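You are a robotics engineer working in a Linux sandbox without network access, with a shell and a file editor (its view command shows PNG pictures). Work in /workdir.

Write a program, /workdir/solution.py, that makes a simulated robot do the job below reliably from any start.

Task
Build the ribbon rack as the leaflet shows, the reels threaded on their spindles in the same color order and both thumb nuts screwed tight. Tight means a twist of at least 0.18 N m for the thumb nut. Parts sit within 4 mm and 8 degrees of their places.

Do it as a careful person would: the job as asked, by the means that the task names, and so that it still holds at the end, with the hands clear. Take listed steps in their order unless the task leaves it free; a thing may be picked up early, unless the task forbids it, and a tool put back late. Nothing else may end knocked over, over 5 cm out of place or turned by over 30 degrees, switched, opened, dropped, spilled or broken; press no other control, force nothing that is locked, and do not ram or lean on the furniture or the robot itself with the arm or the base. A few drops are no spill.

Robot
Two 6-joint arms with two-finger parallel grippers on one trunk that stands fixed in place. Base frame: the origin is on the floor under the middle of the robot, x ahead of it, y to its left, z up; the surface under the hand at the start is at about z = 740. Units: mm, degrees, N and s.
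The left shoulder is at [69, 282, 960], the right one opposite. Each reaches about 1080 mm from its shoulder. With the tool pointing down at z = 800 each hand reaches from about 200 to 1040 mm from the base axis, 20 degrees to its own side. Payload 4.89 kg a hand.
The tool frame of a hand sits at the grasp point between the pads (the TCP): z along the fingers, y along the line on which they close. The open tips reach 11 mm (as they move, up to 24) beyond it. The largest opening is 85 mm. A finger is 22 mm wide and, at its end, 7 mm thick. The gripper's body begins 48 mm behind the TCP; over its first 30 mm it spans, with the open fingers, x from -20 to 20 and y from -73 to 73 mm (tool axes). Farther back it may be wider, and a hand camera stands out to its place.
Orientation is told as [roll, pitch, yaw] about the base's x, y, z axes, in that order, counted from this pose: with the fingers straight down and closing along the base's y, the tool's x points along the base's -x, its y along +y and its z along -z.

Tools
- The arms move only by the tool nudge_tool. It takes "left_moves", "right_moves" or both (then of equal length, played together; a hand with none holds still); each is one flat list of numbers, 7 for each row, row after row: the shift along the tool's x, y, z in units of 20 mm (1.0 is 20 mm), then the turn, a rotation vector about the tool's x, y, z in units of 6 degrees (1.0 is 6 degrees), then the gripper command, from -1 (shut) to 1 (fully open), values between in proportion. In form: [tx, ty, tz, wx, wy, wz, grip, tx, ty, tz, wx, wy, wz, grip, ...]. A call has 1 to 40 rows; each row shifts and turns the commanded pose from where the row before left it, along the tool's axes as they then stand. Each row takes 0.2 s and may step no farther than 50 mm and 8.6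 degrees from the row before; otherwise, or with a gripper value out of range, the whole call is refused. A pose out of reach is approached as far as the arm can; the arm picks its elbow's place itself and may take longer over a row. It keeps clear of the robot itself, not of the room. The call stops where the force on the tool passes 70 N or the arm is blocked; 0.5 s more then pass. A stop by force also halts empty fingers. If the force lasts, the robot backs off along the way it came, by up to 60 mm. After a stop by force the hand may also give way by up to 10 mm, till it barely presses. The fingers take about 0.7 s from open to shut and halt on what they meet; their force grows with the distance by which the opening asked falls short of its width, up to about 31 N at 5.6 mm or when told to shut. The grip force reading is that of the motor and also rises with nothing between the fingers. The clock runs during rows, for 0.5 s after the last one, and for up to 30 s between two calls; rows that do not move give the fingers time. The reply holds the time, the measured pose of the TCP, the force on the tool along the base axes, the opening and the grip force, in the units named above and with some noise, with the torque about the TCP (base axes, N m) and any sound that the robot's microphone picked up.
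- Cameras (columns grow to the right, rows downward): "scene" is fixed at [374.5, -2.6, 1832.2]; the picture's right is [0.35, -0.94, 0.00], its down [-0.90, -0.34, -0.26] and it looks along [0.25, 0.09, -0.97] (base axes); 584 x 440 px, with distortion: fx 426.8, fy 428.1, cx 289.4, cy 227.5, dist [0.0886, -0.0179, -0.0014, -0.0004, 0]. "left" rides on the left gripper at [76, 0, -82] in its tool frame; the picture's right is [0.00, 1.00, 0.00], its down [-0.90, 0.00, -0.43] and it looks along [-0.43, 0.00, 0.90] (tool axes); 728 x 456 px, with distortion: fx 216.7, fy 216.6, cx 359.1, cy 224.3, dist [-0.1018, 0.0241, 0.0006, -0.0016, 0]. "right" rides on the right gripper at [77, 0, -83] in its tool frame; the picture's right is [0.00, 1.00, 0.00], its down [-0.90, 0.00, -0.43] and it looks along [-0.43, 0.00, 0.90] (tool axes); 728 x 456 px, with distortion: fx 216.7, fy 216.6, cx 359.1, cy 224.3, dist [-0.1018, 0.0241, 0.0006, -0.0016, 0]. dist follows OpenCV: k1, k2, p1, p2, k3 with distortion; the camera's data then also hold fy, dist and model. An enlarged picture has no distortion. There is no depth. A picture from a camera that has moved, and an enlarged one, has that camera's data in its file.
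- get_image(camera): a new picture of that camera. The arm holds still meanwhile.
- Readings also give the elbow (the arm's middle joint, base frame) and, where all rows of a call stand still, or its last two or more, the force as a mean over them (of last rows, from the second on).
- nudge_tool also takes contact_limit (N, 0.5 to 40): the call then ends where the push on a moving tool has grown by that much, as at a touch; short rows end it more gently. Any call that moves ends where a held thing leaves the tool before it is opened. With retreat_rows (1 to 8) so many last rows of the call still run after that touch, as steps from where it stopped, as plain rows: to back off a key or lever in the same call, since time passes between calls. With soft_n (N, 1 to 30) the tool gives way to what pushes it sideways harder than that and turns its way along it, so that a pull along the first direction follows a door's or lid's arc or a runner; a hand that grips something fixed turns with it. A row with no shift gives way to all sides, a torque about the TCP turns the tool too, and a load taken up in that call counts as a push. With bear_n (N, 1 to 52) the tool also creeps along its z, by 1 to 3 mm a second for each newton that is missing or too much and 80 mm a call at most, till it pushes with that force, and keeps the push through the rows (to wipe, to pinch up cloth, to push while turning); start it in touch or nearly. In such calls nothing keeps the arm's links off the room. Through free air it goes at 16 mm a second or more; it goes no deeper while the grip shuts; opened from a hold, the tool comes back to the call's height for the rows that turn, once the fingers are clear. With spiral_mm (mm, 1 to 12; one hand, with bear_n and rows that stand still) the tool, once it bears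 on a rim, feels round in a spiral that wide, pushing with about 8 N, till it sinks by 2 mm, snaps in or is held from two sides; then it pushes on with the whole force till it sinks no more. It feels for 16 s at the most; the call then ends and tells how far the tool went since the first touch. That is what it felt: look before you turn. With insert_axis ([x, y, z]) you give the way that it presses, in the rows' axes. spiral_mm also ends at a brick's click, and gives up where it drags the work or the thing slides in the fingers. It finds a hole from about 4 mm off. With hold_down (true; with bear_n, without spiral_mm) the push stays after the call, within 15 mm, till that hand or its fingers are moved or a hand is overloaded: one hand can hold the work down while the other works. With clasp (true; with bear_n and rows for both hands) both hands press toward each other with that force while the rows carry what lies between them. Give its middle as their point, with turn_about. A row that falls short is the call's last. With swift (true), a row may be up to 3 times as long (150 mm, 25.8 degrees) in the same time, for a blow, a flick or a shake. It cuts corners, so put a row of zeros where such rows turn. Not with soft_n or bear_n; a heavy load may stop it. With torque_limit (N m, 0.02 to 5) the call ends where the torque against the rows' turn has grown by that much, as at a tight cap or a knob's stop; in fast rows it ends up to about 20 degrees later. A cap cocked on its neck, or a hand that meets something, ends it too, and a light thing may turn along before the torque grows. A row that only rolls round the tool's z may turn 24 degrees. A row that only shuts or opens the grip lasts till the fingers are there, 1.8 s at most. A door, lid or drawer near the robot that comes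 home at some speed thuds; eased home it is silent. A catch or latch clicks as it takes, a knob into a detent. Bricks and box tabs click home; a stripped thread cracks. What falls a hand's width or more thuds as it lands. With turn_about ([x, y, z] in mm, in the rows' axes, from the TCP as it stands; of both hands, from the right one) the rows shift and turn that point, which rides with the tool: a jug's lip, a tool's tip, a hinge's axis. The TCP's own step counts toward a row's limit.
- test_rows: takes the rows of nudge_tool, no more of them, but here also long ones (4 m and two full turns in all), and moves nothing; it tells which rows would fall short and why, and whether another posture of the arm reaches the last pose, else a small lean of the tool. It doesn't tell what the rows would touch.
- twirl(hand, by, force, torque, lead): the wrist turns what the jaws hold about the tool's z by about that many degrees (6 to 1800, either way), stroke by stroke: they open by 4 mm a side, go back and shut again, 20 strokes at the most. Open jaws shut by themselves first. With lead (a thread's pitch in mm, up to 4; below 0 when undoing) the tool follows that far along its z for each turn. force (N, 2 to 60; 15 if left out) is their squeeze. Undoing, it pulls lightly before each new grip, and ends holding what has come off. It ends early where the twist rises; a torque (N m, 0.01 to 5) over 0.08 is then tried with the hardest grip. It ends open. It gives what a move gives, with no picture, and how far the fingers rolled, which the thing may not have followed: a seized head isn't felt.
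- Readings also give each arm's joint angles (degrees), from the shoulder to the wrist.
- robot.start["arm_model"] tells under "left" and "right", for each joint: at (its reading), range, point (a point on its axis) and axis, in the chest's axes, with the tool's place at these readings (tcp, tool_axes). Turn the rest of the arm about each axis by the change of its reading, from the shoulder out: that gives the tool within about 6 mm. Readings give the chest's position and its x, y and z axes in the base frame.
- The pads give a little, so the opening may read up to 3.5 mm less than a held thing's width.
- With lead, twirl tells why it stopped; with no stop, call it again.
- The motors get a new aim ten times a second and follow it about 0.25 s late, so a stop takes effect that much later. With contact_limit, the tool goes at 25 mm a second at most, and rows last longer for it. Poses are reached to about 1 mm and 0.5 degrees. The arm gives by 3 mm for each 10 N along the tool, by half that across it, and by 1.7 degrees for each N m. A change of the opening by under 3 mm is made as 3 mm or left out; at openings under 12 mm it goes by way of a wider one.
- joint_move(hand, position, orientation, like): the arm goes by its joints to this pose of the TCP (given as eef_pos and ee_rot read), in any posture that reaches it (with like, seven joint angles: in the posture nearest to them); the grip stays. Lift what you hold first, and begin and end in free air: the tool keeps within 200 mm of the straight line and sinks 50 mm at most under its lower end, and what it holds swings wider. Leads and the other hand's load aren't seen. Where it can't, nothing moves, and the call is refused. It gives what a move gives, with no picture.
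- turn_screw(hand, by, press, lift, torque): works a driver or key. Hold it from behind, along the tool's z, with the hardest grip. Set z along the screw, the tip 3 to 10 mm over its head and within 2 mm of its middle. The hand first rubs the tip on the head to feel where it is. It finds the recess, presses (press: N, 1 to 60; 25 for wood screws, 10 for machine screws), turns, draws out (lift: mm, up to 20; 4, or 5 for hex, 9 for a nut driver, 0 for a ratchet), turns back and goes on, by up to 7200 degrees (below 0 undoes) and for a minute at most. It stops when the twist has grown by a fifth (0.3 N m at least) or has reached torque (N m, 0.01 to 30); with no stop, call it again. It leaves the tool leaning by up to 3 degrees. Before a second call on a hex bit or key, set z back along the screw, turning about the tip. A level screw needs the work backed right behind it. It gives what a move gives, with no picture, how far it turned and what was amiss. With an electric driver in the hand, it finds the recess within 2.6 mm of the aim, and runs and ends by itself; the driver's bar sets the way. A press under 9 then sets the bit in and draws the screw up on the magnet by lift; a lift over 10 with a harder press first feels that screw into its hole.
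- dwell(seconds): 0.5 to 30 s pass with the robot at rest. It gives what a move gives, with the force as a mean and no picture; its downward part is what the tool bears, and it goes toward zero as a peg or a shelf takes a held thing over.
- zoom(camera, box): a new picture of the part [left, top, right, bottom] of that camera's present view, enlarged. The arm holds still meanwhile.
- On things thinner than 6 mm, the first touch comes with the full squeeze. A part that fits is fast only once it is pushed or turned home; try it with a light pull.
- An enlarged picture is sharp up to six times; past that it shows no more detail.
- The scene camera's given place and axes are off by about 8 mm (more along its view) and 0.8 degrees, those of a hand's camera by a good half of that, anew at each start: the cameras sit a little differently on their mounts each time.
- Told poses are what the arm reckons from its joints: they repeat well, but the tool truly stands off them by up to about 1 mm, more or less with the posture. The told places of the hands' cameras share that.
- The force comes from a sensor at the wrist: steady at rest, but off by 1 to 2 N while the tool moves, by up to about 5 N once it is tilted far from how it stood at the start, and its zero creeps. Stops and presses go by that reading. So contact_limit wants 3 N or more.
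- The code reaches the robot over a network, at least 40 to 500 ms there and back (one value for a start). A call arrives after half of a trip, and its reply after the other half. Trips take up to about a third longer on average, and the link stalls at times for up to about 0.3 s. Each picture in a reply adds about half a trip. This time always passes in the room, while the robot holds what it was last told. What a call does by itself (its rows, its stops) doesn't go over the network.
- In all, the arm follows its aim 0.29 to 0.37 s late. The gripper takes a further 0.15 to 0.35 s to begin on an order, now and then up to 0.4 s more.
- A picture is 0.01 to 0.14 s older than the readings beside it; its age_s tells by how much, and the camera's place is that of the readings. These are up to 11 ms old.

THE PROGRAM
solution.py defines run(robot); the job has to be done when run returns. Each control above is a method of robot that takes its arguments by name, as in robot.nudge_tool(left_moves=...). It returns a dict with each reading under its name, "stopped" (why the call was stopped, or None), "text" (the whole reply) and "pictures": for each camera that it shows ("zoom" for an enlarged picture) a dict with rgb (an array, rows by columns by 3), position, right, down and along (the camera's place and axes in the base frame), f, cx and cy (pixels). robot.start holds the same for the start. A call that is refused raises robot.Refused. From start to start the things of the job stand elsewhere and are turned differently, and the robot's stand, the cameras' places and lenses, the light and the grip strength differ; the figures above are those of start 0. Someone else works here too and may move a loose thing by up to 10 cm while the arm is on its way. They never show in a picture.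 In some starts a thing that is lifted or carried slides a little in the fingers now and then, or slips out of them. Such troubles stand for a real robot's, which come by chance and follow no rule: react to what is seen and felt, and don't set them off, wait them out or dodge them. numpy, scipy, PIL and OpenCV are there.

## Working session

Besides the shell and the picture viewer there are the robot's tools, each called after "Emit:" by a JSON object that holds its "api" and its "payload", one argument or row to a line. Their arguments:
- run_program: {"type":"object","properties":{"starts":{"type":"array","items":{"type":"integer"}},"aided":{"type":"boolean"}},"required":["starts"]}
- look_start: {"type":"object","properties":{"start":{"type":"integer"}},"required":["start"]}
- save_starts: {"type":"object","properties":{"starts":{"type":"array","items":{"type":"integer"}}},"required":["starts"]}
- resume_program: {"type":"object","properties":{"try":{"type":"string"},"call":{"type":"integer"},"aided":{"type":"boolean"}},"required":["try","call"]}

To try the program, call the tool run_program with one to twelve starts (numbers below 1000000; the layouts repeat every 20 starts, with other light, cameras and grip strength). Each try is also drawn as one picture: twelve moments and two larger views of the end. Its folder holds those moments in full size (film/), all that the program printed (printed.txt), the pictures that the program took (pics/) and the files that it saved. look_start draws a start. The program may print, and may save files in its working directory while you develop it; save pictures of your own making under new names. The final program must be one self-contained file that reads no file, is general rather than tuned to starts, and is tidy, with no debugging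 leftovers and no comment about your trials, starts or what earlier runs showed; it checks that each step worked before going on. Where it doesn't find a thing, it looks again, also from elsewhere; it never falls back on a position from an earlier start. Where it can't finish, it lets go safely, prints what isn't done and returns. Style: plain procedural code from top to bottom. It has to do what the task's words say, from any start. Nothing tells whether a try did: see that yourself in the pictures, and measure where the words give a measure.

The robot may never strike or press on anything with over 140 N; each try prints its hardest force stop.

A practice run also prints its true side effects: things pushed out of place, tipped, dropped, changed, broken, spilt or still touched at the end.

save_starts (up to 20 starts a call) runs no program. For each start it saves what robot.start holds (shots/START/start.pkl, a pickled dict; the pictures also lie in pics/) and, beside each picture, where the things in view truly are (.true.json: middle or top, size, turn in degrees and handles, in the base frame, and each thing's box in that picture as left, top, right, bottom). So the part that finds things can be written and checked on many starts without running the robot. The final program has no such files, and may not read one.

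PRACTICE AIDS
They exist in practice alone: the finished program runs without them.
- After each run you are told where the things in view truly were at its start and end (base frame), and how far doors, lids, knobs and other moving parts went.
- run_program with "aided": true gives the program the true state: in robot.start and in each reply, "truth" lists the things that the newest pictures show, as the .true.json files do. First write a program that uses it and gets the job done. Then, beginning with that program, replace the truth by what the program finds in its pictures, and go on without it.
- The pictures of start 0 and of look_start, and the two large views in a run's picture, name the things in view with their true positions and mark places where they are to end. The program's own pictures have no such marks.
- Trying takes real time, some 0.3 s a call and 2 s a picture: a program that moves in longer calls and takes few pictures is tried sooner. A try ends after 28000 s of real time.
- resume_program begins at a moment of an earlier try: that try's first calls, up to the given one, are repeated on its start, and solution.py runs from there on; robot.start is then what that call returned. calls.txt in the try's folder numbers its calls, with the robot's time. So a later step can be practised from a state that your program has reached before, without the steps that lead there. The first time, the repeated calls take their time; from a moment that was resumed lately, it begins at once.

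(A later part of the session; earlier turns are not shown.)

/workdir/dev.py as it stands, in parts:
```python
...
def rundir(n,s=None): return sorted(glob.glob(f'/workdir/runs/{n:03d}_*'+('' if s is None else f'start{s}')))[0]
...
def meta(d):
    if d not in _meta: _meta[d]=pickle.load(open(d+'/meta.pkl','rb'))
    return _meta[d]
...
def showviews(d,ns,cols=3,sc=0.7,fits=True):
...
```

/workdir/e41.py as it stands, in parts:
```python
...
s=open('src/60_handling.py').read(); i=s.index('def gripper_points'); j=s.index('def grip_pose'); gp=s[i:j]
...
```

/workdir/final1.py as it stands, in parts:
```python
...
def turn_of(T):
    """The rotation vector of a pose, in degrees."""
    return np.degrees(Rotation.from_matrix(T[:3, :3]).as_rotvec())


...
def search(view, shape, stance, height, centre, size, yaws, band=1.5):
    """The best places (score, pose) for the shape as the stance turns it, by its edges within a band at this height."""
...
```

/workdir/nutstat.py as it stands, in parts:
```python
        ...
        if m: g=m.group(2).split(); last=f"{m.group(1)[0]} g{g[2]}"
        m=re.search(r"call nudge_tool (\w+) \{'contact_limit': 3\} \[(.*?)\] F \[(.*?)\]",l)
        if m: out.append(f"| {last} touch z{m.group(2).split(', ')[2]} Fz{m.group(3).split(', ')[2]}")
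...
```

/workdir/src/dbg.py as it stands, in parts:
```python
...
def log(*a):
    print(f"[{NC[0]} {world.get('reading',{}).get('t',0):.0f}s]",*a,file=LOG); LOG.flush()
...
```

View /workdir/runs/059_start428/film.png

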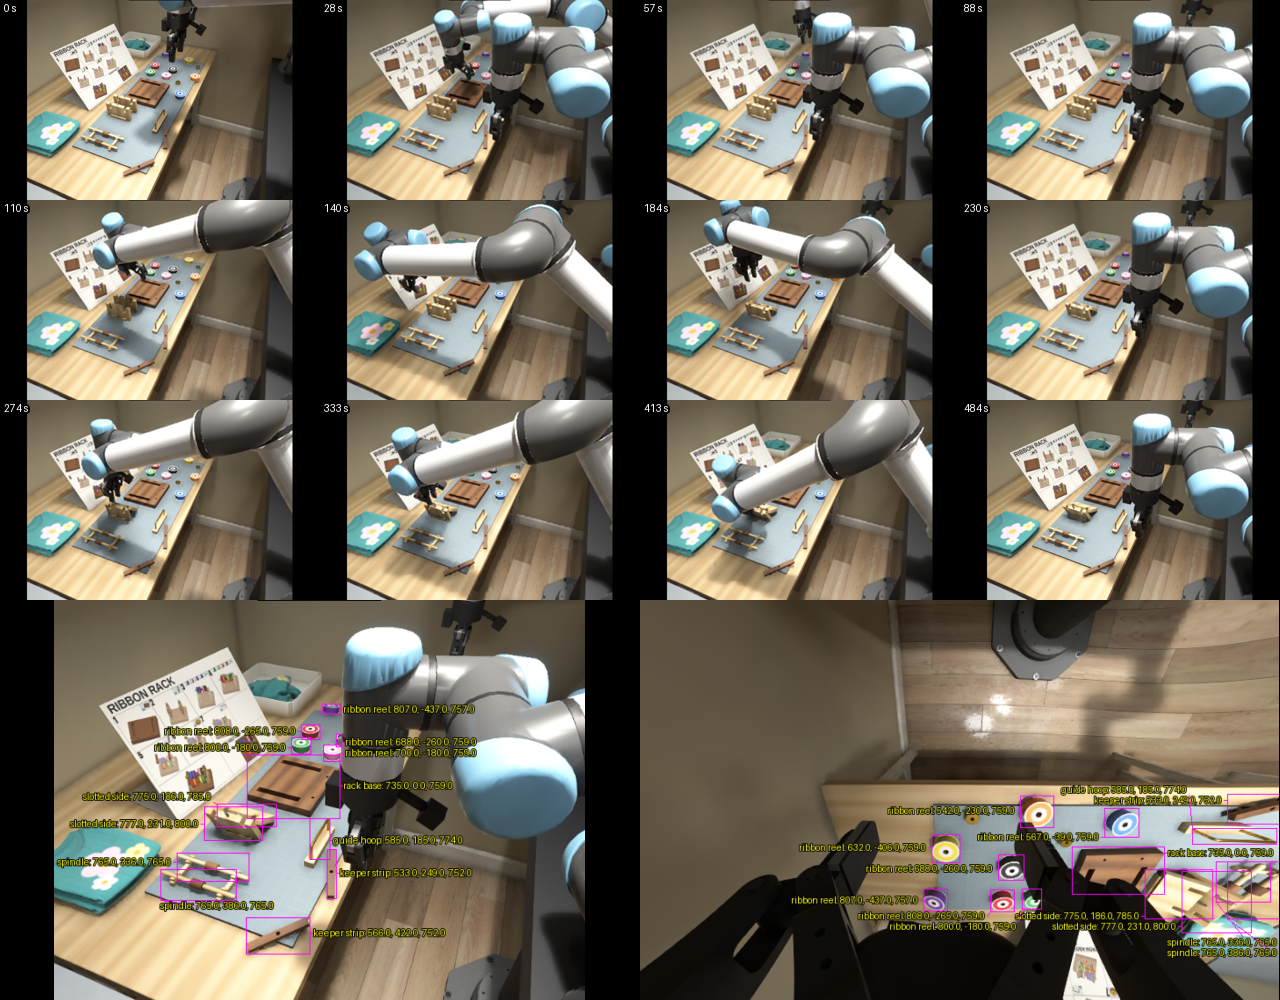

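```bash
cd /workdir && awk '/=== step 3/{p=1} p' runs/059_start239/log.txt | sed -e "s/; the commanded pose.*//" -e "s/call nudge_tool//" | grep -v "line_up$" | cut -c1-230 | head -75
```

```text
[100 301s] === step 3 fit_spindle ('back',)
[100 301s] landed back spindle False
[104 310s] examine left spindle@616,286,766 t0 0.80 -> ('spindle@614,286,766 t0 0.79', 0.81, 'TE', '[-1.  -0.4  1.1]')
[104 310s] choose_grip 2 [-0.    0.   12.49  0.   -0.    0.  ] room 1.9
[108 325s]    left {'contact_limit': 6} [615.0, 285.3, 779.4] F [0.3, -0.3, -0.2] M [0.05, 0.04, 0.01] gap 30.4 | 
[110 329s] pick left spindle@614,286,766 t0 0.69 [614.   285.64 766.07   0.    -0.04   0.99] gap 17.6 share 0.93
[115 339s] examine right reel/purple@655,-447,769 t0 0.75 -> ('reel/purple@655,-446,770 t0 1.07', 1.1, 'TE', '[ 1.6 -0.3 -0.2]', 0.07, 0.34)
[115 339s] choose_grip 96 [  4.99  -1.34   3.27   1.96  14.91 -14.91] room 8
[119 349s]    right {'contact_limit': 6} [659.6, -447.7, 772.5] F [-0.6, 0.4, 1.0] M [-0.04, -0.14, 0.06] gap 67.2 | 
[121 354s] pick right reel/purple@655,-446,770 t0 0.97 [ 654.65 -446.25  769.78   -0.09    0.05    0.  ] gap 56.0 share 0.95
[127 366s] measure_held left spindle [ -0.08   1.51 -12.18  -0.05   1.9    0.86] 0.65 TE [2.  0.5 1.5]
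[130 370s] measure_held left spindle [  0.08   1.08 -11.32  -0.05   3.68   0.82] 0.6 TE [ 1.5 -0.1  2. ]
[133 374s] measure_held left spindle [  0.38   1.43 -11.37  -0.02   4.18   0.77] 0.67 TE [2.1 0.5 1.9]
[133 374s] line_up left err [0.31 0.09 0.51] [ 0.58 -0.06 -0.03]
[133 374s] line_up true reels [168.4]
[135 378s] measure_held right reel [ -5.13   0.32  -3.84  -0.16 -15.02  -0.15] 0.93 TE [-0.  -0.6  0.6]
[137 384s]    right {'contact_limit': 6} [455.8, -107.0, 889.9] F [-3.0, -0.4, 3.0] M [-0.49, -0.05, -0.4] gap 56.0 | stopped in row 6 (right hand): touch
[137 384s] SETBACK the reel does not go onto the spindle
[138 386s] landed back spindle False
[144 391s] measure_held left spindle [  0.37   1.19 -11.33   0.     4.34   0.72] 0.64 TE [2.3 0.2 1.7]
[144 391s] line_up left err [1.49 0.87 1.35] [ 0.3   0.27 -0.  ]
[144 391s] line_up true reels [167.7]
[146 395s] measure_held right reel [ -5.     0.41  -3.9   -0.23 -15.    -0.12] 0.94 TE [-0.1 -0.5  0.4]
[148 400s]    right {'contact_limit': 6} [457.8, -107.2, 891.2] F [-3.3, -0.7, 2.8] M [-0.49, -0.06, -0.43] gap 56.0 | stopped in row 6 (right hand): touch
[148 400s] SETBACK the reel does not go onto the spindle
[151 416s]    right {'contact_limit': 5} [619.3, -401.4, 772.6] F [0.4, 0.4, 1.1] M [-0.05, -0.02, 0.05] gap 56.0 | stopped in row 31 (right hand): touch
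[153 421s] put_down right
[153 421s] landed back spindle False
[157 428s] examine right reel/purple@615,-400,772 t0 1.00 -> ('reel/purple@614,-399,770 t0 1.07', 1.1, 'TE', '[ 1.2 -0.2  0.2]', 0.07, 0.35)
[157 428s] choose_grip 96 [  4.99  -1.34   3.27   1.96  14.91 -14.91] room 8
[161 438s]    right {'contact_limit': 6} [618.5, -400.3, 773.0] F [-0.2, 0.3, 0.9] M [-0.04, -0.1, 0.05] gap 66.9 | 
[163 443s] pick right reel/purple@614,-399,770 t0 0.97 [ 614.15 -399.22  770.17   -0.09    0.      0.  ] gap 55.7 share 0.93
[167 452s] LAG left 3.4 [ 474.45    1.63  894.79   -3.71   -3.15 -100.7 ] [ 475.6     4.    897.     -3.82   -2.72 -100.66]
[169 452s] measure_held left spindle [  0.32   1.37 -11.46  -0.     4.16   0.74] 0.57 TE [1.7 0.6 2.6]
[169 452s] line_up left err [1.87 2.27 1.94] [0.12 0.31 0.01]
[169 452s] line_up true reels [167.7]
[171 456s] measure_held right reel [ -4.26   0.26  -3.92   0.07 -15.37  -0.1 ] 0.95 TE [-0.2 -0.1  0. ]
[173 461s]    right {'contact_limit': 6} [457.7, -105.5, 890.5] F [-3.2, -0.9, 3.2] M [-0.47, -0.05, -0.39] gap 55.7 | stopped in row 5 (right hand): touch
[173 461s] SETBACK the reel does not go onto the spindle
[174 463s] landed back spindle False
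[178 469s] LAG left 4.7 [ 474.42    1.59  894.66   -3.56   -3.02 -100.71] [ 476.      5.5   896.7    -3.82   -2.72 -100.66]
[180 469s] measure_held left spindle [  0.4    1.12 -11.09   0.01   4.34   0.74] 0.66 TE [1.8 0.1 2.7]
[181 473s] LAG left 4.2 [ 472.35   -2.12  892.65   -3.54   -3.47 -100.74] [ 473.3     1.6   894.4    -3.82   -2.72 -100.66]
[183 473s] measure_held left spindle [  0.52   1.59 -11.14  -0.     4.3    0.73] 0.52 TE [1.6 0.  2.3]
[183 473s] line_up left err [-0.24 -0.35 -0.33] [0.26 0.29 0.  ]
[183 473s] line_up true reels [167.1]
[185 477s] measure_held right reel [ -4.2   -0.19  -4.49   0.05 -15.39  -0.11] 0.95 TE [ 0.8 -0.6  0.5]
[187 482s]    right {'contact_limit': 6} [455.8, -107.9, 887.6] F [-2.9, -0.5, 3.0] M [-0.47, -0.06, -0.37] gap 55.7 | stopped in row 6 (right hand): touch
[187 482s] SETBACK the reel does not go onto the spindle
[190 498s]    right {'contact_limit': 5} [617.4, -402.1, 773.0] F [0.3, 0.1, 2.0] M [0.0, -0.04, 0.06] gap 55.7 | stopped in row 30 (right hand): touch
[192 502s] put_down right
[192 502s] landed back spindle False
[196 510s] examine right reel/purple@615,-400,772 t0 1.00 -> ('reel/purple@613,-400,770 t0 1.07', 1.11, 'TE', '[ 1.2 -0.3  0.3]', 0.07, 0.35)
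[196 510s] choose_grip 96 [  4.99  -1.34   3.27   1.96  14.91 -14.91] room 8
[200 520s]    right {'contact_limit': 6} [618.4, -401.3, 772.9] F [-0.3, 0.0, 1.4] M [0.0, -0.14, 0.03] gap 67.2 | 
[202 524s] pick right reel/purple@613,-400,770 t0 0.97 [ 613.22 -400.28  770.27   -0.07   -0.06    0.  ] gap 55.7 share 0.94
[206 533s] LAG left 5.9 [ 474.43    1.67  896.02   -3.68   -3.12 -100.71] [ 476.8     6.7   897.9    -3.85   -2.15 -100.68]
[207 535s] LAG left 5.8 [ 474.43    1.67  896.02   -3.68   -3.12 -100.71] [ 476.7     6.7   897.8    -3.85   -2.15 -100.68]
[210 537s] measure_held left spindle [  0.08   1.32 -11.45   0.02   4.39   0.71] 0.56 TE [1.5 0.5 2.4]
[210 537s] line_up left err [-0.28  0.16 -0.41] [ 0.09 -0.01 -0.09]
[210 537s] line_up true reels [165.3]
[212 542s] measure_held right reel [ -5.47   0.01  -4.11   0.   -15.03  -0.06] 0.94 TE [ 0.9 -0.6 -0.1]
[214 546s]    right {'contact_limit': 6} [455.5, -107.7, 890.4] F [-3.4, -1.0, 3.5] M [-0.53, -0.07, -0.44] gap 55.7 | stopped in row 5 (right hand): touch
[214 546s] SETBACK the reel does not go onto the spindle
[215 549s] landed back spindle False
[221 554s] measure_held left spindle [  0.21   1.08 -11.21  -0.     4.49   0.81] 0.62 TE [1.9 0.1 2.4]
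[221 554s] line_up left err [ 0.06  1.7  -0.36] [ 0.2  -0.    0.01]
[221 554s] line_up true reels [168.7]
[223 558s] measure_held right reel [ -5.23   0.03  -4.1   -0.01 -15.04  -0.07] 0.95 TE [ 0.6 -0.1  0.9]
[225 564s]    right {'contact_limit': 6} [455.9, -105.8, 889.8] F [-3.2, -0.3, 3.0] M [-0.51, -0.05, -0.4] gap 55.7 | stopped in row 6 (right hand): touch
[225 564s] SETBACK the reel does not go onto the spindle
[228 579s]    right {'contact_limit': 5} [618.3, -400.9, 773.0] F [0.3, -0.2, 0.9] M [0.03, -0.05, 0.04] gap 55.7 | stopped in row 31 (right hand): touch
[230 583s] put_down right
[230 583s] landed back spindle False
[234 591s] examine right reel/purple@615,-400,772 t0 1.00 -> ('reel/purple@613,-399,770 t0 1.07', 1.11, 'TE', '[ 1.8 -0.5  0.1]', 0.07, 0.34)
```

```bash
cd /workdir && cat dev.py | head -80; grep -E "calibrate|find_base" runs/059_start239/log.txt | head -8; grep -E "calibrate|measure_held left spindle" runs/040_start239/log.txt | head -8;  grep -E "calibrate|measure_held left spindle" runs/059_start259/log.txt | head -8
```

```text
import glob,pickle,numpy as np,cv2
src=''.join(open(f).read() for f in sorted(glob.glob('/workdir/src/[0-8]*.py')))
exec(compile(src,'src','exec'))
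np.set_printoptions(precision=2,suppress=True,linewidth=170)
def tool_of(r,h):
    T=np.eye(4); T[:3,:3]=Rotation.from_euler('xyz',r[h+'_ee_rot'],degrees=True).as_matrix()@np.diag([-1.,1,-1]); T[:3,3]=r[h+'_eef_pos']; return T
def told(pic):
    T=np.eye(4); T[:3,:3]=np.stack([pic['right'],pic['down'],pic['along']],1); u,_,v=np.linalg.svd(T[:3,:3]); T[:3,:3]=u@v; T[:3,3]=pic['position']; return T
def mkview(pic,r=None,h=None,corr=np.eye(4)):
    v=dict(image=cv2.GaussianBlur(pic['rgb'].astype(np.float32),(0,0),0.7),pose=told(pic)@corr,f=pic['f'],fy=pic.get('fy',pic['f']),cx=pic['cx'],cy=pic['cy'],dist=pic.get('dist',np.zeros(5)),blockers=[],rgb=pic['rgb'])
    if h: v['tool']=tool_of(r,h); v['blockers']=[(gripper_shape(r[h+'_finger_gap']),v['tool'])]; v['hand']=h
    return v
def load(f,corr=np.eye(4)):
    d=pickle.load(open(f,'rb')); return mkview(d['pic'],d['r'],d['hand'],corr)
def draw(view,items,sc=1,blockers=()):
    im=cv2.resize(np.clip(view['image'],0,255).astype(np.uint8)[:,:,::-1],None,fx=sc,fy=sc,interpolation=cv2.INTER_CUBIC).copy()
    for shape,pose in items:
        e=find_edges(view,shape,pose,1.0,blockers)
        if e is None: continue
        ok=np.abs(nearest(edge_errors(e,view,pose)))<np.maximum(0.5,0.8/e['scale'])
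        for p,o in zip(e['pixels'],ok): cv2.circle(im,tuple(int(x) for x in ((p+.5)*sc-.5)*16),14,(0,255,0) if o else (0,0,255),-1,cv2.LINE_AA,4)
    return im
def tile(ims,cols,f='v/m.png',sc=1):
    if sc!=1: ims=[cv2.resize(i,None,fx=sc,fy=sc,interpolation=cv2.INTER_AREA) for i in ims]
    h=max(i.shape[0] for i in ims);w=max(i.shape[1] for i in ims); rows=(len(ims)+cols-1)//cols
    M=np.zeros((rows*h,cols*w,3),np.uint8)
    for k,i in enumerate(ims): M[k//cols*h:k//cols*h+i.shape[0],k%cols*w:k%cols*w+i.shape[1]]=i
    cv2.imwrite(f,M)
def unproj(view,uv,z=None,x=None,y=None):
    d=view['pose'][:3,:3]@[(uv[0]-view['cx'])/view['f'],(uv[1]-view['cy'])/view['f'],1]; o=view['pose'][:3,3]
    k,val=(2,z) if z is not None else (0,x) if x is not None else (1,y)
    return o+d*(val-o[k])/d[k]
def six(q): return frame(q[:3],q[3:6])
C11={'left':six([1.46,2.13,-0.08,-0.42,-0.12,0]),'right':six([2.19,-3.34,-9.05,0.14,0.02,0.31])}
def ortho(view,origin,u,v,w,h,res=0.15,grid=10):
    a=(np.arange(int(w/res))*res-w/2); b=(np.arange(int(h/res))*res-h/2)
    P=np.array(origin,float)+a[None,:,None]*np.array(u)+b[:,None,None]*np.array(v)
    im=np.clip(sample(view,project(view,P)),0,255).astype(np.uint8)[:,:,::-1].copy()
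    for x in np.arange(-200,200,grid):
        i=int(round((x+w/2)/res)); j=int(round((x+h/2)/res))
        if 0<=i<im.shape[1]: im[::4,i]=(0,255,0); cv2.putText(im,str(x),(i+1,10),0,0.35,(0,0,255),1)
        if 0<=j<im.shape[0]: im[j,::4]=(0,255,0); cv2.putText(im,str(x),(0,j-1),0,0.35,(0,0,255),1)
    return im
def rundir(n,s=None): return sorted(glob.glob(f'/workdir/runs/{n:03d}_*'+('' if s is None else f'start{s}')))[0]
_meta={}
def meta(d):
    if d not in _meta: _meta[d]=pickle.load(open(d+'/meta.pkl','rb'))
    return _meta[d]
def getview(d,n):
    vs=[x for x in meta(d) if x[0]=='view' and x[1]>0]; k=[x[1] for x in vs].index(n); m=vs[k]; v=dict(m[2])
    fs=[f for f in sorted(glob.glob(f'{d}/pics/*.png'),key=lambda f:int(f.split('/')[-1].split('_')[0])) if not f.split('/')[-1].startswith('000')]
    f=fs[k+len(fs)-len(vs)]
    v['image']=cv2.GaussianBlur(cv2.imread(f)[:,:,::-1].astype(np.float32),(0,0),0.7); v['blockers']=[(gripper_shape(m[3]),v['tool'])]; v['gap']=m[3]; v['n']=n
    return v
def label(im,t): cv2.putText(im,str(t),(4,20),0,0.7,(0,0,255),2); return im
def showviews(d,ns,cols=3,sc=0.7,fits=True):
    ims=[]
    for n in ns:
        dd,n=(n if isinstance(n,tuple) else (d,n))
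        v=getview(dd,n); last={}
        for x in meta(dd):
            if fits and x[0]=='fit' and n in x[1]: last[x[2]]=max(last.get(x[2],(0,)),(x[5],pieces(x[2],x[4],x[7] if len(x)>7 else {})),key=lambda t:t[0])
        ims.append(label(draw(v,[p for l in last.values() if l[0] for p in l[1]]),n))
    tile(ims,cols,sc=sc)
def fitdims(builder,p0,views,pose,free6=(),reach=1.5,it=4):
    """fit shape dims p (and pose dofs) to views"""
    p=np.r_[p0,np.zeros(len(free6))].astype(float); n=len(p0)
    def P(p):
        s=np.zeros(6); s[list(free6)]=p[n:]; return pose@six(s)
    def cost(p,w):
        t=0;c=0
        for v in views:
            e=find_edges(v,builder(*p[:n]),P(p),reach)
            if e is None: continue
            er=nearest(edge_errors(e,v,P(p))); t+=np.exp(-(er/w)**2).sum(); c+=len(er)
        return -t/c
    from scipy.optimize import minimize
    for w in (0.7,0.35):
        r=minimize(cost,p,args=(w,),method='Nelder-Mead',options=dict(initial_simplex=np.vstack([p,p+0.4*np.eye(len(p))]),xatol=0.02,fatol=1e-3,maxfev=500)); p=r.x
    return p,-r.fun,P(p)
[13 45s] calibrate right [-0.08 -2.81 -1.42 -0.47 -0.27  0.25] [586.39 -50.03 769.26   0.     0.     0.12]
[35 126s] calibrate left [-2.26 -0.95  6.91 -0.41  0.4  -0.33] [584.59 -49.47 770.65   0.     0.     1.03]
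[52 183s] find_base [584.77 -49.74 771.73   0.     0.     1.09] 0.98
[82 259s] find_base [584.8  -49.63 771.68   0.     0.     1.07] 0.98
[13 30s] calibrate right [-0.4  -1.3  -1.72 -0.24 -0.13  0.  ] [586.49 -49.92 770.03   0.     0.     0.43]
[35 101s] calibrate left [-2.74 -0.9   6.78 -0.42  0.38  0.03] [584.65 -49.44 770.62   0.     0.     0.69]
[118 314s] measure_held left spindle [  0.04   0.52 -13.32  -0.26   1.09   0.48] 0.77 TE [1.4 0.2 0.7]
[127 334s] measure_held left spindle [  0.27   0.18 -13.12  -0.31   1.16   0.03] 0.92 TE [0.4 0.6 1.6] pur1.0
[144 369s] measure_held left spindle [ -0.14   0.24 -12.97  -0.33   1.13  -0.13] 0.89 TE [1.  1.1 1. ] pur0.9
[154 390s] measure_held left spindle [  0.12   0.03 -12.77  -0.33   1.09  -0.28] 0.91 TE [1.1 1.1 1.3] pur0.8 blu1.0
[172 433s] measure_held left spindle [ -0.64   0.1  -13.43  -0.33   0.29   0.66] 0.87 TE [-0.3 -0.3  0.7] pur0.9 blu1.0
[181 452s] measure_held left spindle [ -0.77   0.35 -13.26  -0.33   0.08   0.27] 0.86 TE [-0.5 -0.3  0.6] pur0.8 blu1.0 pin0.9
[13 43s] calibrate right [ 3.79  0.98 -9.24 -0.16  0.24  0.43] [584.4  -49.38 769.51   0.     0.    -0.02]
[35 118s] calibrate left [ 6.3  -2.38 -3.22 -0.09 -0.14 -0.13] [584.58 -48.97 769.67   0.     0.    -0.01]
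[118 316s] measure_held left spindle [ -0.15  -0.35 -11.41  -0.24   0.61   0.02] 0.92 TE [0.1 1.4 1. ]
[127 333s] measure_held left spindle [ -0.06  -0.32 -11.46  -0.24  -0.27  -0.06] 0.91 TE [0.2 1.4 0.8] pur0.9
[144 365s] measure_held left spindle [ -0.1   -0.43 -11.59  -0.24  -0.09  -0.1 ] 0.91 TE [-0.9  1.5  0.7] pur0.9
[153 381s] measure_held left spindle [ -0.05  -0.32 -11.64  -0.23   0.06   0.08] 0.94 TE [-0.2  1.3  0.8] pur0.9 blu0.9
[160 393s] measure_held left spindle [ -0.03  -0.32 -11.58  -0.23   0.11  -0.01] 0.93 TE [-0.2  1.3  0.8] pur1.0 blu0.9
[181 444s] measure_held left spindle [  0.76   0.46 -11.66  -0.21   0.09   0.21] 0.95 TE [-0.7  0.4  0. ] pur1.0 blu1.0
```

```bash
cd /workdir && cat > t60.py <<'E'
from dev import *
d=rundir(59,239)
print([(x[1],x[2],round(float(x[5]),2),np.r_[x[4][:3,3],turn_of(x[4])]) for x in meta(d) if x[0]=='fit' and x[2]=='base' and x[1][0]<36][1::2].__repr__().replace('), (','\n'))
showviews(d,[126,127,129,130,132,133],cols=2,sc=0.9)
E
python3 t60.py
```

```text
[([3], 'base', 0.99, array([586.8 , -48.74, 768.93,   0.14,   0.54,   0.46])
[5], 'base', 0.95, array([587.75, -49.03, 769.37,  -0.12,   0.59,   0.43])
[7], 'base', 0.94, array([585.59, -49.14, 768.45,  -0.07,   0.27,   0.5 ])
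[9], 'base', 0.98, array([587.42, -49.37, 769.04,   0.16,   0.54,   0.52])
[11], 'base', 0.88, array([587.41, -50.73, 768.51,   0.36,  -0.14,   0.43])
[13], 'base', 0.94, array([587.57, -51.09, 769.34,   0.64,   0.14,   0.43])
[25], 'base', 0.98, array([581.49, -48.77, 779.07,  -0.35,   0.6 ,   0.67])
[27], 'base', 0.95, array([579.18, -48.19, 774.98,  -0.36,   0.8 ,   0.39])
[29], 'base', 0.97, array([585.22, -47.9 , 778.56,  -0.18,   0.63,   0.76])
[31], 'base', 0.98, array([583.2 , -48.26, 779.02,  -0.26,   0.49,   0.72])
[33], 'base', 0.96, array([584.6 , -50.41, 779.41,  -0.21,   0.37,   0.62])
[35], 'base', 0.98, array([582.29, -54.56, 776.57,  -0.56,   0.25,   0.54]))]
```

View /workdir/v/m.png

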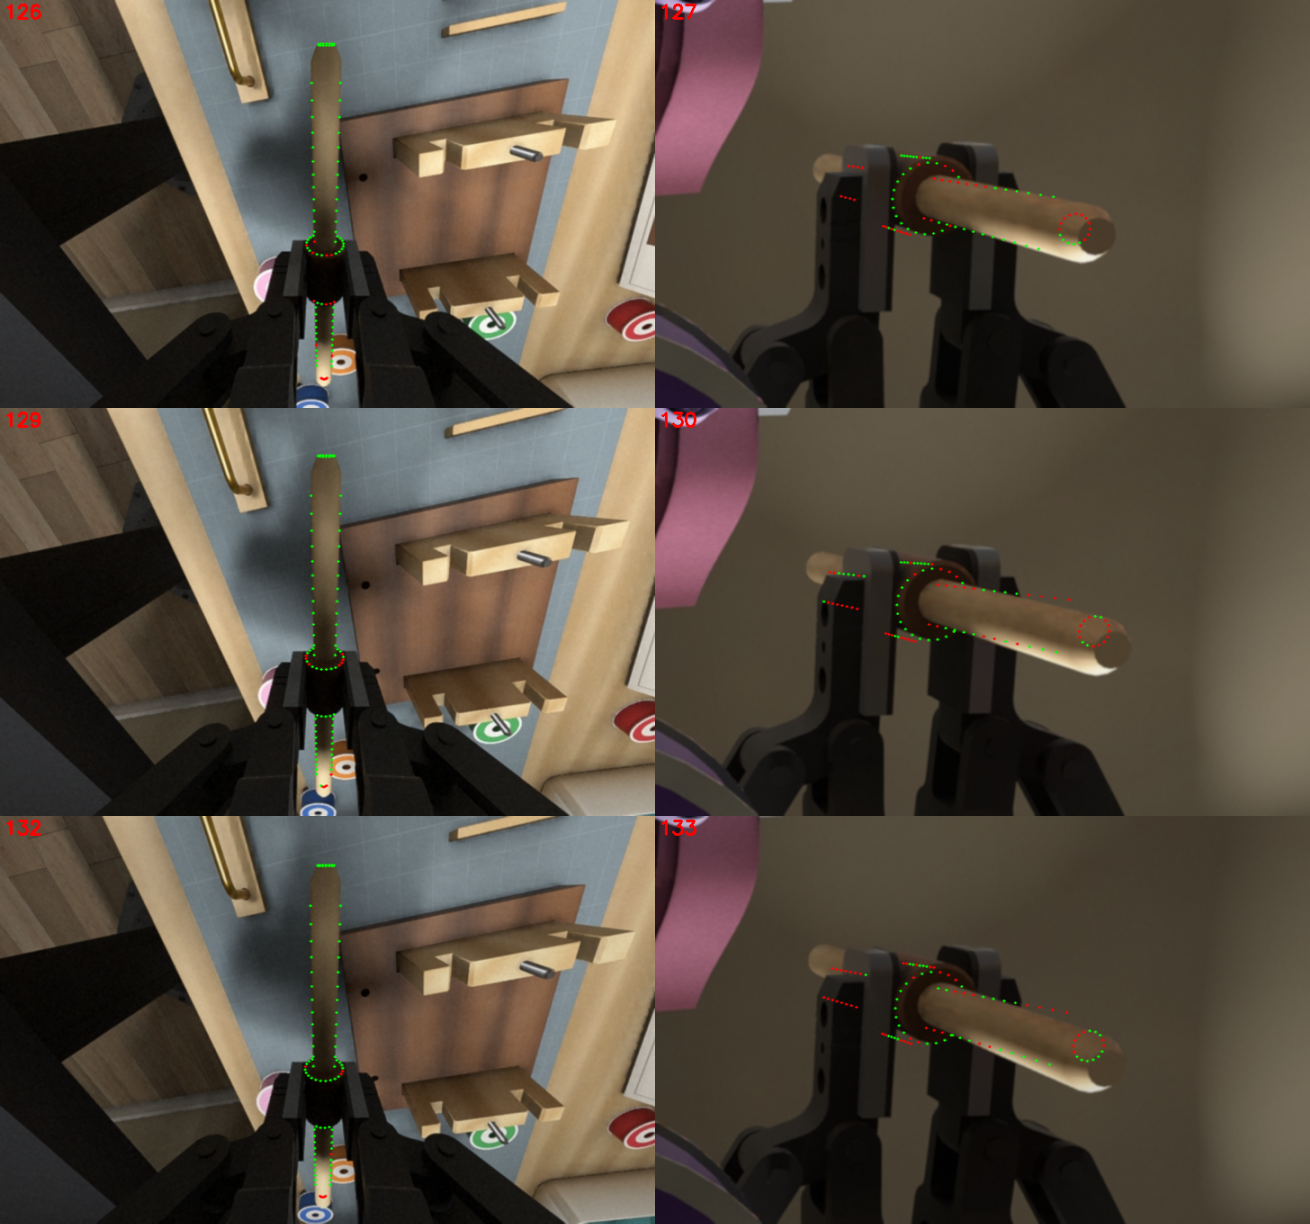

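```bash
cd /workdir && for s in 414 415 416 418 424 239 259 265; do grep -H "calibrate" runs/*_start$s/log.txt | sed -e 's/runs.//' -e 's/.log.txt:\[[0-9 s]*\] calibrate//' | sort -k2,2 -s; done; echo; grep -c "does not go onto the spindle" runs/04[3-9]*/log.txt runs/05*/log.txt | grep -v ":0"; ls -d runs/04[3-9]* runs/05* | wc -l; sed -n 1,196p src/30_vision.py | grep -n "def " 
```

```text
058_start414 left [-0.6   0.67  0.8   0.22 -0.49  0.31] [684.9  -49.11 770.3    0.     0.    -0.53]
059_start414 left [-0.05  0.72  1.36  0.26 -0.49 -0.01] [684.91 -48.93 769.74   0.     0.    -0.22]
058_start414 right [ 5.3   0.47 -4.62 -0.08  0.2   0.02] [685.32 -49.15 769.79   0.     0.     0.18]
059_start414 right [ 4.74  1.26 -4.3   0.04  0.24  0.27] [685.36 -49.19 769.82   0.     0.    -0.05]
058_start415 left [ 1.33 -4.55 -8.66 -0.42 -0.19 -0.08] [684.93  48.91 770.01   0.     0.     0.07]
059_start415 left [ 1.88 -3.97 -8.68 -0.3  -0.32 -0.01] [684.88  49.07 770.2    0.     0.    -0.04]
058_start415 right [ 1.96 -2.11 -3.66 -0.36 -0.31  0.57] [684.41  49.66 769.23   0.     0.    -0.45]
059_start415 right [ 0.78 -0.89 -3.27 -0.05 -0.02  0.34] [684.19  49.52 769.14   0.     0.    -0.12]
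058_start416 left [ 3.89  2.42  4.09 -0.36  0.35 -0.69] [635.4   -0.11 769.45   0.     0.     0.53]
059_start416 left [ 4.09  2.97  3.93 -0.25  0.33 -0.73] [635.39  -0.09 769.75   0.     0.     0.58]
058_start416 right [ 1.73 -3.23 -1.38  0.2   0.   -0.47] [635.14   0.57 769.97   0.     0.     0.39]
059_start416 right [ 1.59 -3.37 -1.31  0.17  0.03 -0.46] [635.16   0.57 769.89   0.     0.     0.39]
058_start418 left [ 0.21 -4.71 -4.05 -0.2   0.14 -0.12] [584.94  50.07 770.02   0.     0.    -0.08]
059_start418 left [ 1.22 -5.14 -3.99 -0.28 -0.13  0.06] [584.97  49.91 769.9    0.     0.    -0.35]
058_start418 right [ 2.71 -3.68 -8.21 -0.7   0.25  0.5 ] [585.64  49.93 769.32   0.     0.    -0.14]
059_start418 right [ 2.58 -3.62 -8.42 -0.7   0.24  0.67] [585.48  50.08 769.67   0.     0.    -0.31]
058_start424 left [-0.03  5.78 -2.38 -0.07 -0.26 -0.05] [584.88 -99.68 769.34   0.     0.     0.02]
059_start424 left [ 0.01  5.97 -2.51 -0.05 -0.25 -0.08] [584.88 -99.57 769.53   0.     0.     0.08]
058_start424 right [ 3.22 -0.68 -0.96 -0.17 -0.02 -0.83] [584.73 -99.33 770.03   0.     0.     0.53]
059_start424 right [ 3.19 -0.83 -0.95 -0.2   0.01 -0.86] [584.73 -99.28 770.04   0.     0.     0.57]
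040_start239 left [-2.74 -0.9   6.78 -0.42  0.38  0.03] [584.65 -49.44 770.62   0.     0.     0.69]
059_start239 left [-2.26 -0.95  6.91 -0.41  0.4  -0.33] [584.59 -49.47 770.65   0.     0.     1.03]
040_start239 right [-0.4  -1.3  -1.72 -0.24 -0.13  0.  ] [586.49 -49.92 770.03   0.     0.     0.43]
059_start239 right [-0.08 -2.81 -1.42 -0.47 -0.27  0.25] [586.39 -50.03 769.26   0.     0.     0.12]
043_start259 left [ 6.33 -2.2  -3.03 -0.07 -0.2   0.12] [584.78 -48.94 769.54   0.     0.    -0.26]
059_start259 left [ 6.3  -2.38 -3.22 -0.09 -0.14 -0.13] [584.58 -48.97 769.67   0.     0.    -0.01]
043_start259 right [ 3.88  1.09 -9.68 -0.21  0.14  0.74] [584.59 -49.35 769.66   0.     0.    -0.35]
059_start259 right [ 3.79  0.98 -9.24 -0.16  0.24  0.43] [584.4  -49.38 769.51   0.     0.    -0.02]
043_start265 left [-1.49 -3.84  2.16  0.21 -0.16  0.9 ] [735.34 -50.08 769.42   0.     0.    -0.5 ]
059_start265 left [-1.82 -3.51  2.09  0.27 -0.04  0.71] [735.35 -50.1  769.55   0.     0.    -0.28]
043_start265 right [ 3.39 -1.38 -9.85 -0.24  0.15 -0.11] [735.5  -49.79 769.79   0.     0.    -0.07]
059_start265 right [ 3.53 -1.21 -9.78 -0.21  0.08  0.03] [735.52 -49.8  769.86   0.     0.    -0.22]

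runs/059_start239/log.txt:11
runs/059_start416/log.txt:1
95
9:def project(view, points):
22:def in_picture(view, pixels, margin):
27:def sample(view, pixels):
33:def hidden(shape, points, eye, grow):
53:def outline(shape, eye, spacing):
78:def behind(view, points, blockers, grow):
87:def find_edges(view, shape, pose, reach, blockers=()):
116:def edge_errors(edges, view, pose):
122:def nearest(errors):
126:def solve(arrange, spread, reach, blockers=()):
141:        def errors_at(numbers):
161:def agreement(edges, view, pose, tolerance):
167:def best_jump(errors, slopes, spread, reach):
183:def fit(views, shape, pose, spread, reach=4.0, blockers=()):
189:    def moved(q):
```

```bash
cd /workdir && sed -n '/^def solve/,/^def colour_at/p' src/30_vision.py; python3 - <<'E'
import glob,re,numpy as np
S=[]
for f in sorted(glob.glob('runs/05[6-9]*/log.txt')):
    L=open(f).read().split('\n'); s=[]
    for i,l in enumerate(L):
        m=re.search(r'measure_held left spindle \[.*?\] ([\d.]+)',l)
        if m and any('measure_held right reel' in x for x in L[i+1:i+4]): s.append(float(m.group(1)))
    if s: S.append((np.median(s),min(s),f.split('/')[1]))
for r in sorted(S): print('%.2f %.2f %s'%r,end=' | ')
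E
```

```text
def solve(arrange, spread, reach, blockers=()):
    """Finds the numbers q for which shapes fit their views best; arrange(q) lists (view, shape, pose).

    spread tells how far from zero each number is expected. Returns q and, for each entry of the list,
    which of its outline points lie on picture edges; several views may disagree a little."""
    q = np.zeros(len(spread))
    finest = 0.75 if len({id(view) for view, _, _ in arrange(q)}) > 1 else 0.5
    for stage in (reach, max(reach / 2, 2 * finest), 2 * finest):
        scene = arrange(q)
        found = [find_edges(view, shape, pose, stage,
                            [*blockers, *(other[1:] for other in scene if other[0] is view and other[2] is not pose)])
                 for view, shape, pose in scene]
        if sum(len(edges["points"]) for edges in found if edges) < 20:
            return q, [np.zeros(1)] * len(scene)

        def errors_at(numbers):
            return np.vstack([edge_errors(edges, view, pose)
                              for edges, (view, _, pose) in zip(found, arrange(numbers)) if edges])

        errors = errors_at(q)
        slopes = np.stack([(errors_at(q + step) - errors)[:, 0] / 0.01 for step in 0.01 * np.eye(len(q))], 1)
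        step = np.zeros(len(q))
        if stage == reach:
            step = best_jump(errors, slopes, np.array(spread), reach)
        for width in np.geomspace(max(stage / 2, finest), max(stage / 5, finest), 6):
            error = nearest(errors + (slopes @ step)[:, None])
            weight = np.maximum(1 - (error / width) ** 2, 0) ** 2 / width ** 2
            prior = 1 / np.square(spread)
            step -= np.linalg.solve(slopes.T @ (weight[:, None] * slopes) + np.diag(prior),
                                    slopes.T @ (weight * error) + prior * (q + step))
        q = q + step
    return q, [agreement(edges, view, pose, finest) if edges else np.zeros(0)
               for edges, (view, _, pose) in zip(found, arrange(q))]


def agreement(edges, view, pose, tolerance):
    """For each outline point, 1 if it lies on a picture edge, else 0; part of 1 where glare hides any edge."""
    on_edge = np.abs(nearest(edge_errors(edges, view, pose))) < np.maximum(tolerance, 0.8 / edges["scale"])
    return np.maximum(on_edge, 0.7 * edges["washed out"])


def best_jump(errors, slopes, spread, reach):
    """A coarse search for the step that brings the most outline points onto picture edges."""
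    random = np.random.default_rng(0)
    some = random.permutation(len(errors))[:200]
    errors, slopes = errors[some], slopes[some]
    size = np.minimum(spread, 0.5 * reach / np.maximum(np.abs(slopes).max(0), 1e-6))
    best = np.zeros((1, len(spread)))
    for narrow in (1.0, 0.5, 0.25):
        trials = np.vstack([best, np.repeat(best, 400 // len(best), 0)])
        trials[len(best):] += narrow * size * random.normal(size=trials[len(best):].shape)
        miss = np.abs(errors + (trials @ slopes.T)[:, :, None]).min(2)
        score = np.exp(-(miss / (0.25 * reach * narrow)) ** 2).mean(1) - 0.003 * ((trials / spread) ** 2).sum(1)
        best = trials[np.argsort(-score)[:8]]
    return best[0]


def fit(views, shape, pose, spread, reach=4.0, blockers=()):
    """Refines a pose; spread: how unsure its shifts (mm) and turns (degrees) are, along the shape's axes.

    Returns the pose and the share of the outline that fits."""
    free = np.flatnonzero(spread * shape["free"])

    def moved(q):
        six = np.zeros(6)
        six[free] = q
        return pose @ frame(six[:3], six[3:])

    q, hits = solve(lambda q: [(view, shape, moved(q)) for view in views], np.array(spread, float)[free],
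                    reach, blockers)
    return moved(q), np.concatenate(hits).mean()
0.62 0.52 059_start239 | 0.87 0.85 058_start417 | 0.88 0.55 058_start413 | 0.88 0.63 058_start419 | 0.88 0.67 059_start416 | 0.89 0.68 058_start416 | 0.90 0.59 057_start405 | 0.90 0.58 059_start424 | 0.90 0.87 059_start414 | 0.91 0.62 058_start424 | 0.91 0.53 059_start418 | 0.92 0.89 058_start414 | 0.92 0.90 056_start405 | 0.92 0.90 058_start422 | 0.92 0.90 059_start427 | 0.92 0.91 058_start420 | 0.93 0.85 059_start415 | 0.93 0.87 058_start423 | 0.93 0.90 059_start265 | 0.93 0.90 059_start259 | 0.93 0.89 058_start415 | 0.93 0.91 058_start421 | 0.93 0.92 057_start412 | 0.94 0.87 058_start418 | 0.94 0.90 059_start426 | 0.95 0.90 059_start425 | 0.95 0.91 056_start411 | 
```

```bash
cd /workdir && cat > t61.py <<'E'
from dev import *
d=rundir(59,428)
ns=[x[1] for x in meta(d) if x[0]=='view' and 60<x[1]<82]; print(ns)
showviews(d,[n for n in ns if n not in(68,70,71,72)][:6],cols=2,sc=0.9)
for x in meta(d):
    if x[0]=='truth' and x[1] in (65,77,99,176):
        t=x[2]
        if isinstance(t,dict): t=t.get('things') or [y for v in t.values() for y in (v['things'] if isinstance(v,dict) else v)]
        print(x[1],[{k:v for k,v in y.items() if k not in('box',)} for y in t if y['name']=='slotted side'][:2])
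E
python3 t61.py
```

```text
[63, 65, 66, 69, 71, 72, 75, 77, 79]
65 [{'name': 'slotted side', 'centre': [773.0, 181.0, 792.0], 'size': [16.0, 116.0, 91.0], 'yaw': -90.0, 'tilt': 44, 'foot_top_z': [753.0, 830.0]}, {'name': 'slotted side', 'centre': [775.0, 219.0, 794.0], 'size': [16.0, 116.0, 91.0], 'yaw': -90.0, 'tilt': 6, 'foot_top_z': [748.0, 840.0]}]
77 [{'name': 'slotted side', 'centre': [773.0, 181.0, 792.0], 'size': [16.0, 116.0, 91.0], 'yaw': -90.0, 'tilt': 44, 'foot_top_z': [753.0, 830.0]}, {'name': 'slotted side', 'centre': [775.0, 219.0, 794.0], 'size': [16.0, 116.0, 91.0], 'yaw': -90.0, 'tilt': 6, 'foot_top_z': [748.0, 840.0]}]
99 [{'name': 'slotted side', 'centre': [773.0, 182.0, 791.0], 'size': [16.0, 116.0, 91.0], 'yaw': -90.0, 'tilt': 45, 'foot_top_z': [753.0, 829.0]}, {'name': 'slotted side', 'centre': [775.0, 220.0, 795.0], 'size': [16.0, 116.0, 91.0], 'yaw': -90.0, 'tilt': 7, 'foot_top_z': [749.0, 841.0]}]
176 [{'name': 'slotted side', 'centre': [774.0, 186.0, 785.0], 'size': [16.0, 116.0, 91.0], 'yaw': -90.0, 'tilt': 58, 'foot_top_z': [754.0, 816.0]}, {'name': 'slotted side', 'centre': [776.0, 231.0, 800.0], 'size': [16.0, 116.0, 91.0], 'yaw': -90.0, 'tilt': 22, 'foot_top_z': [755.0, 845.0]}]
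```

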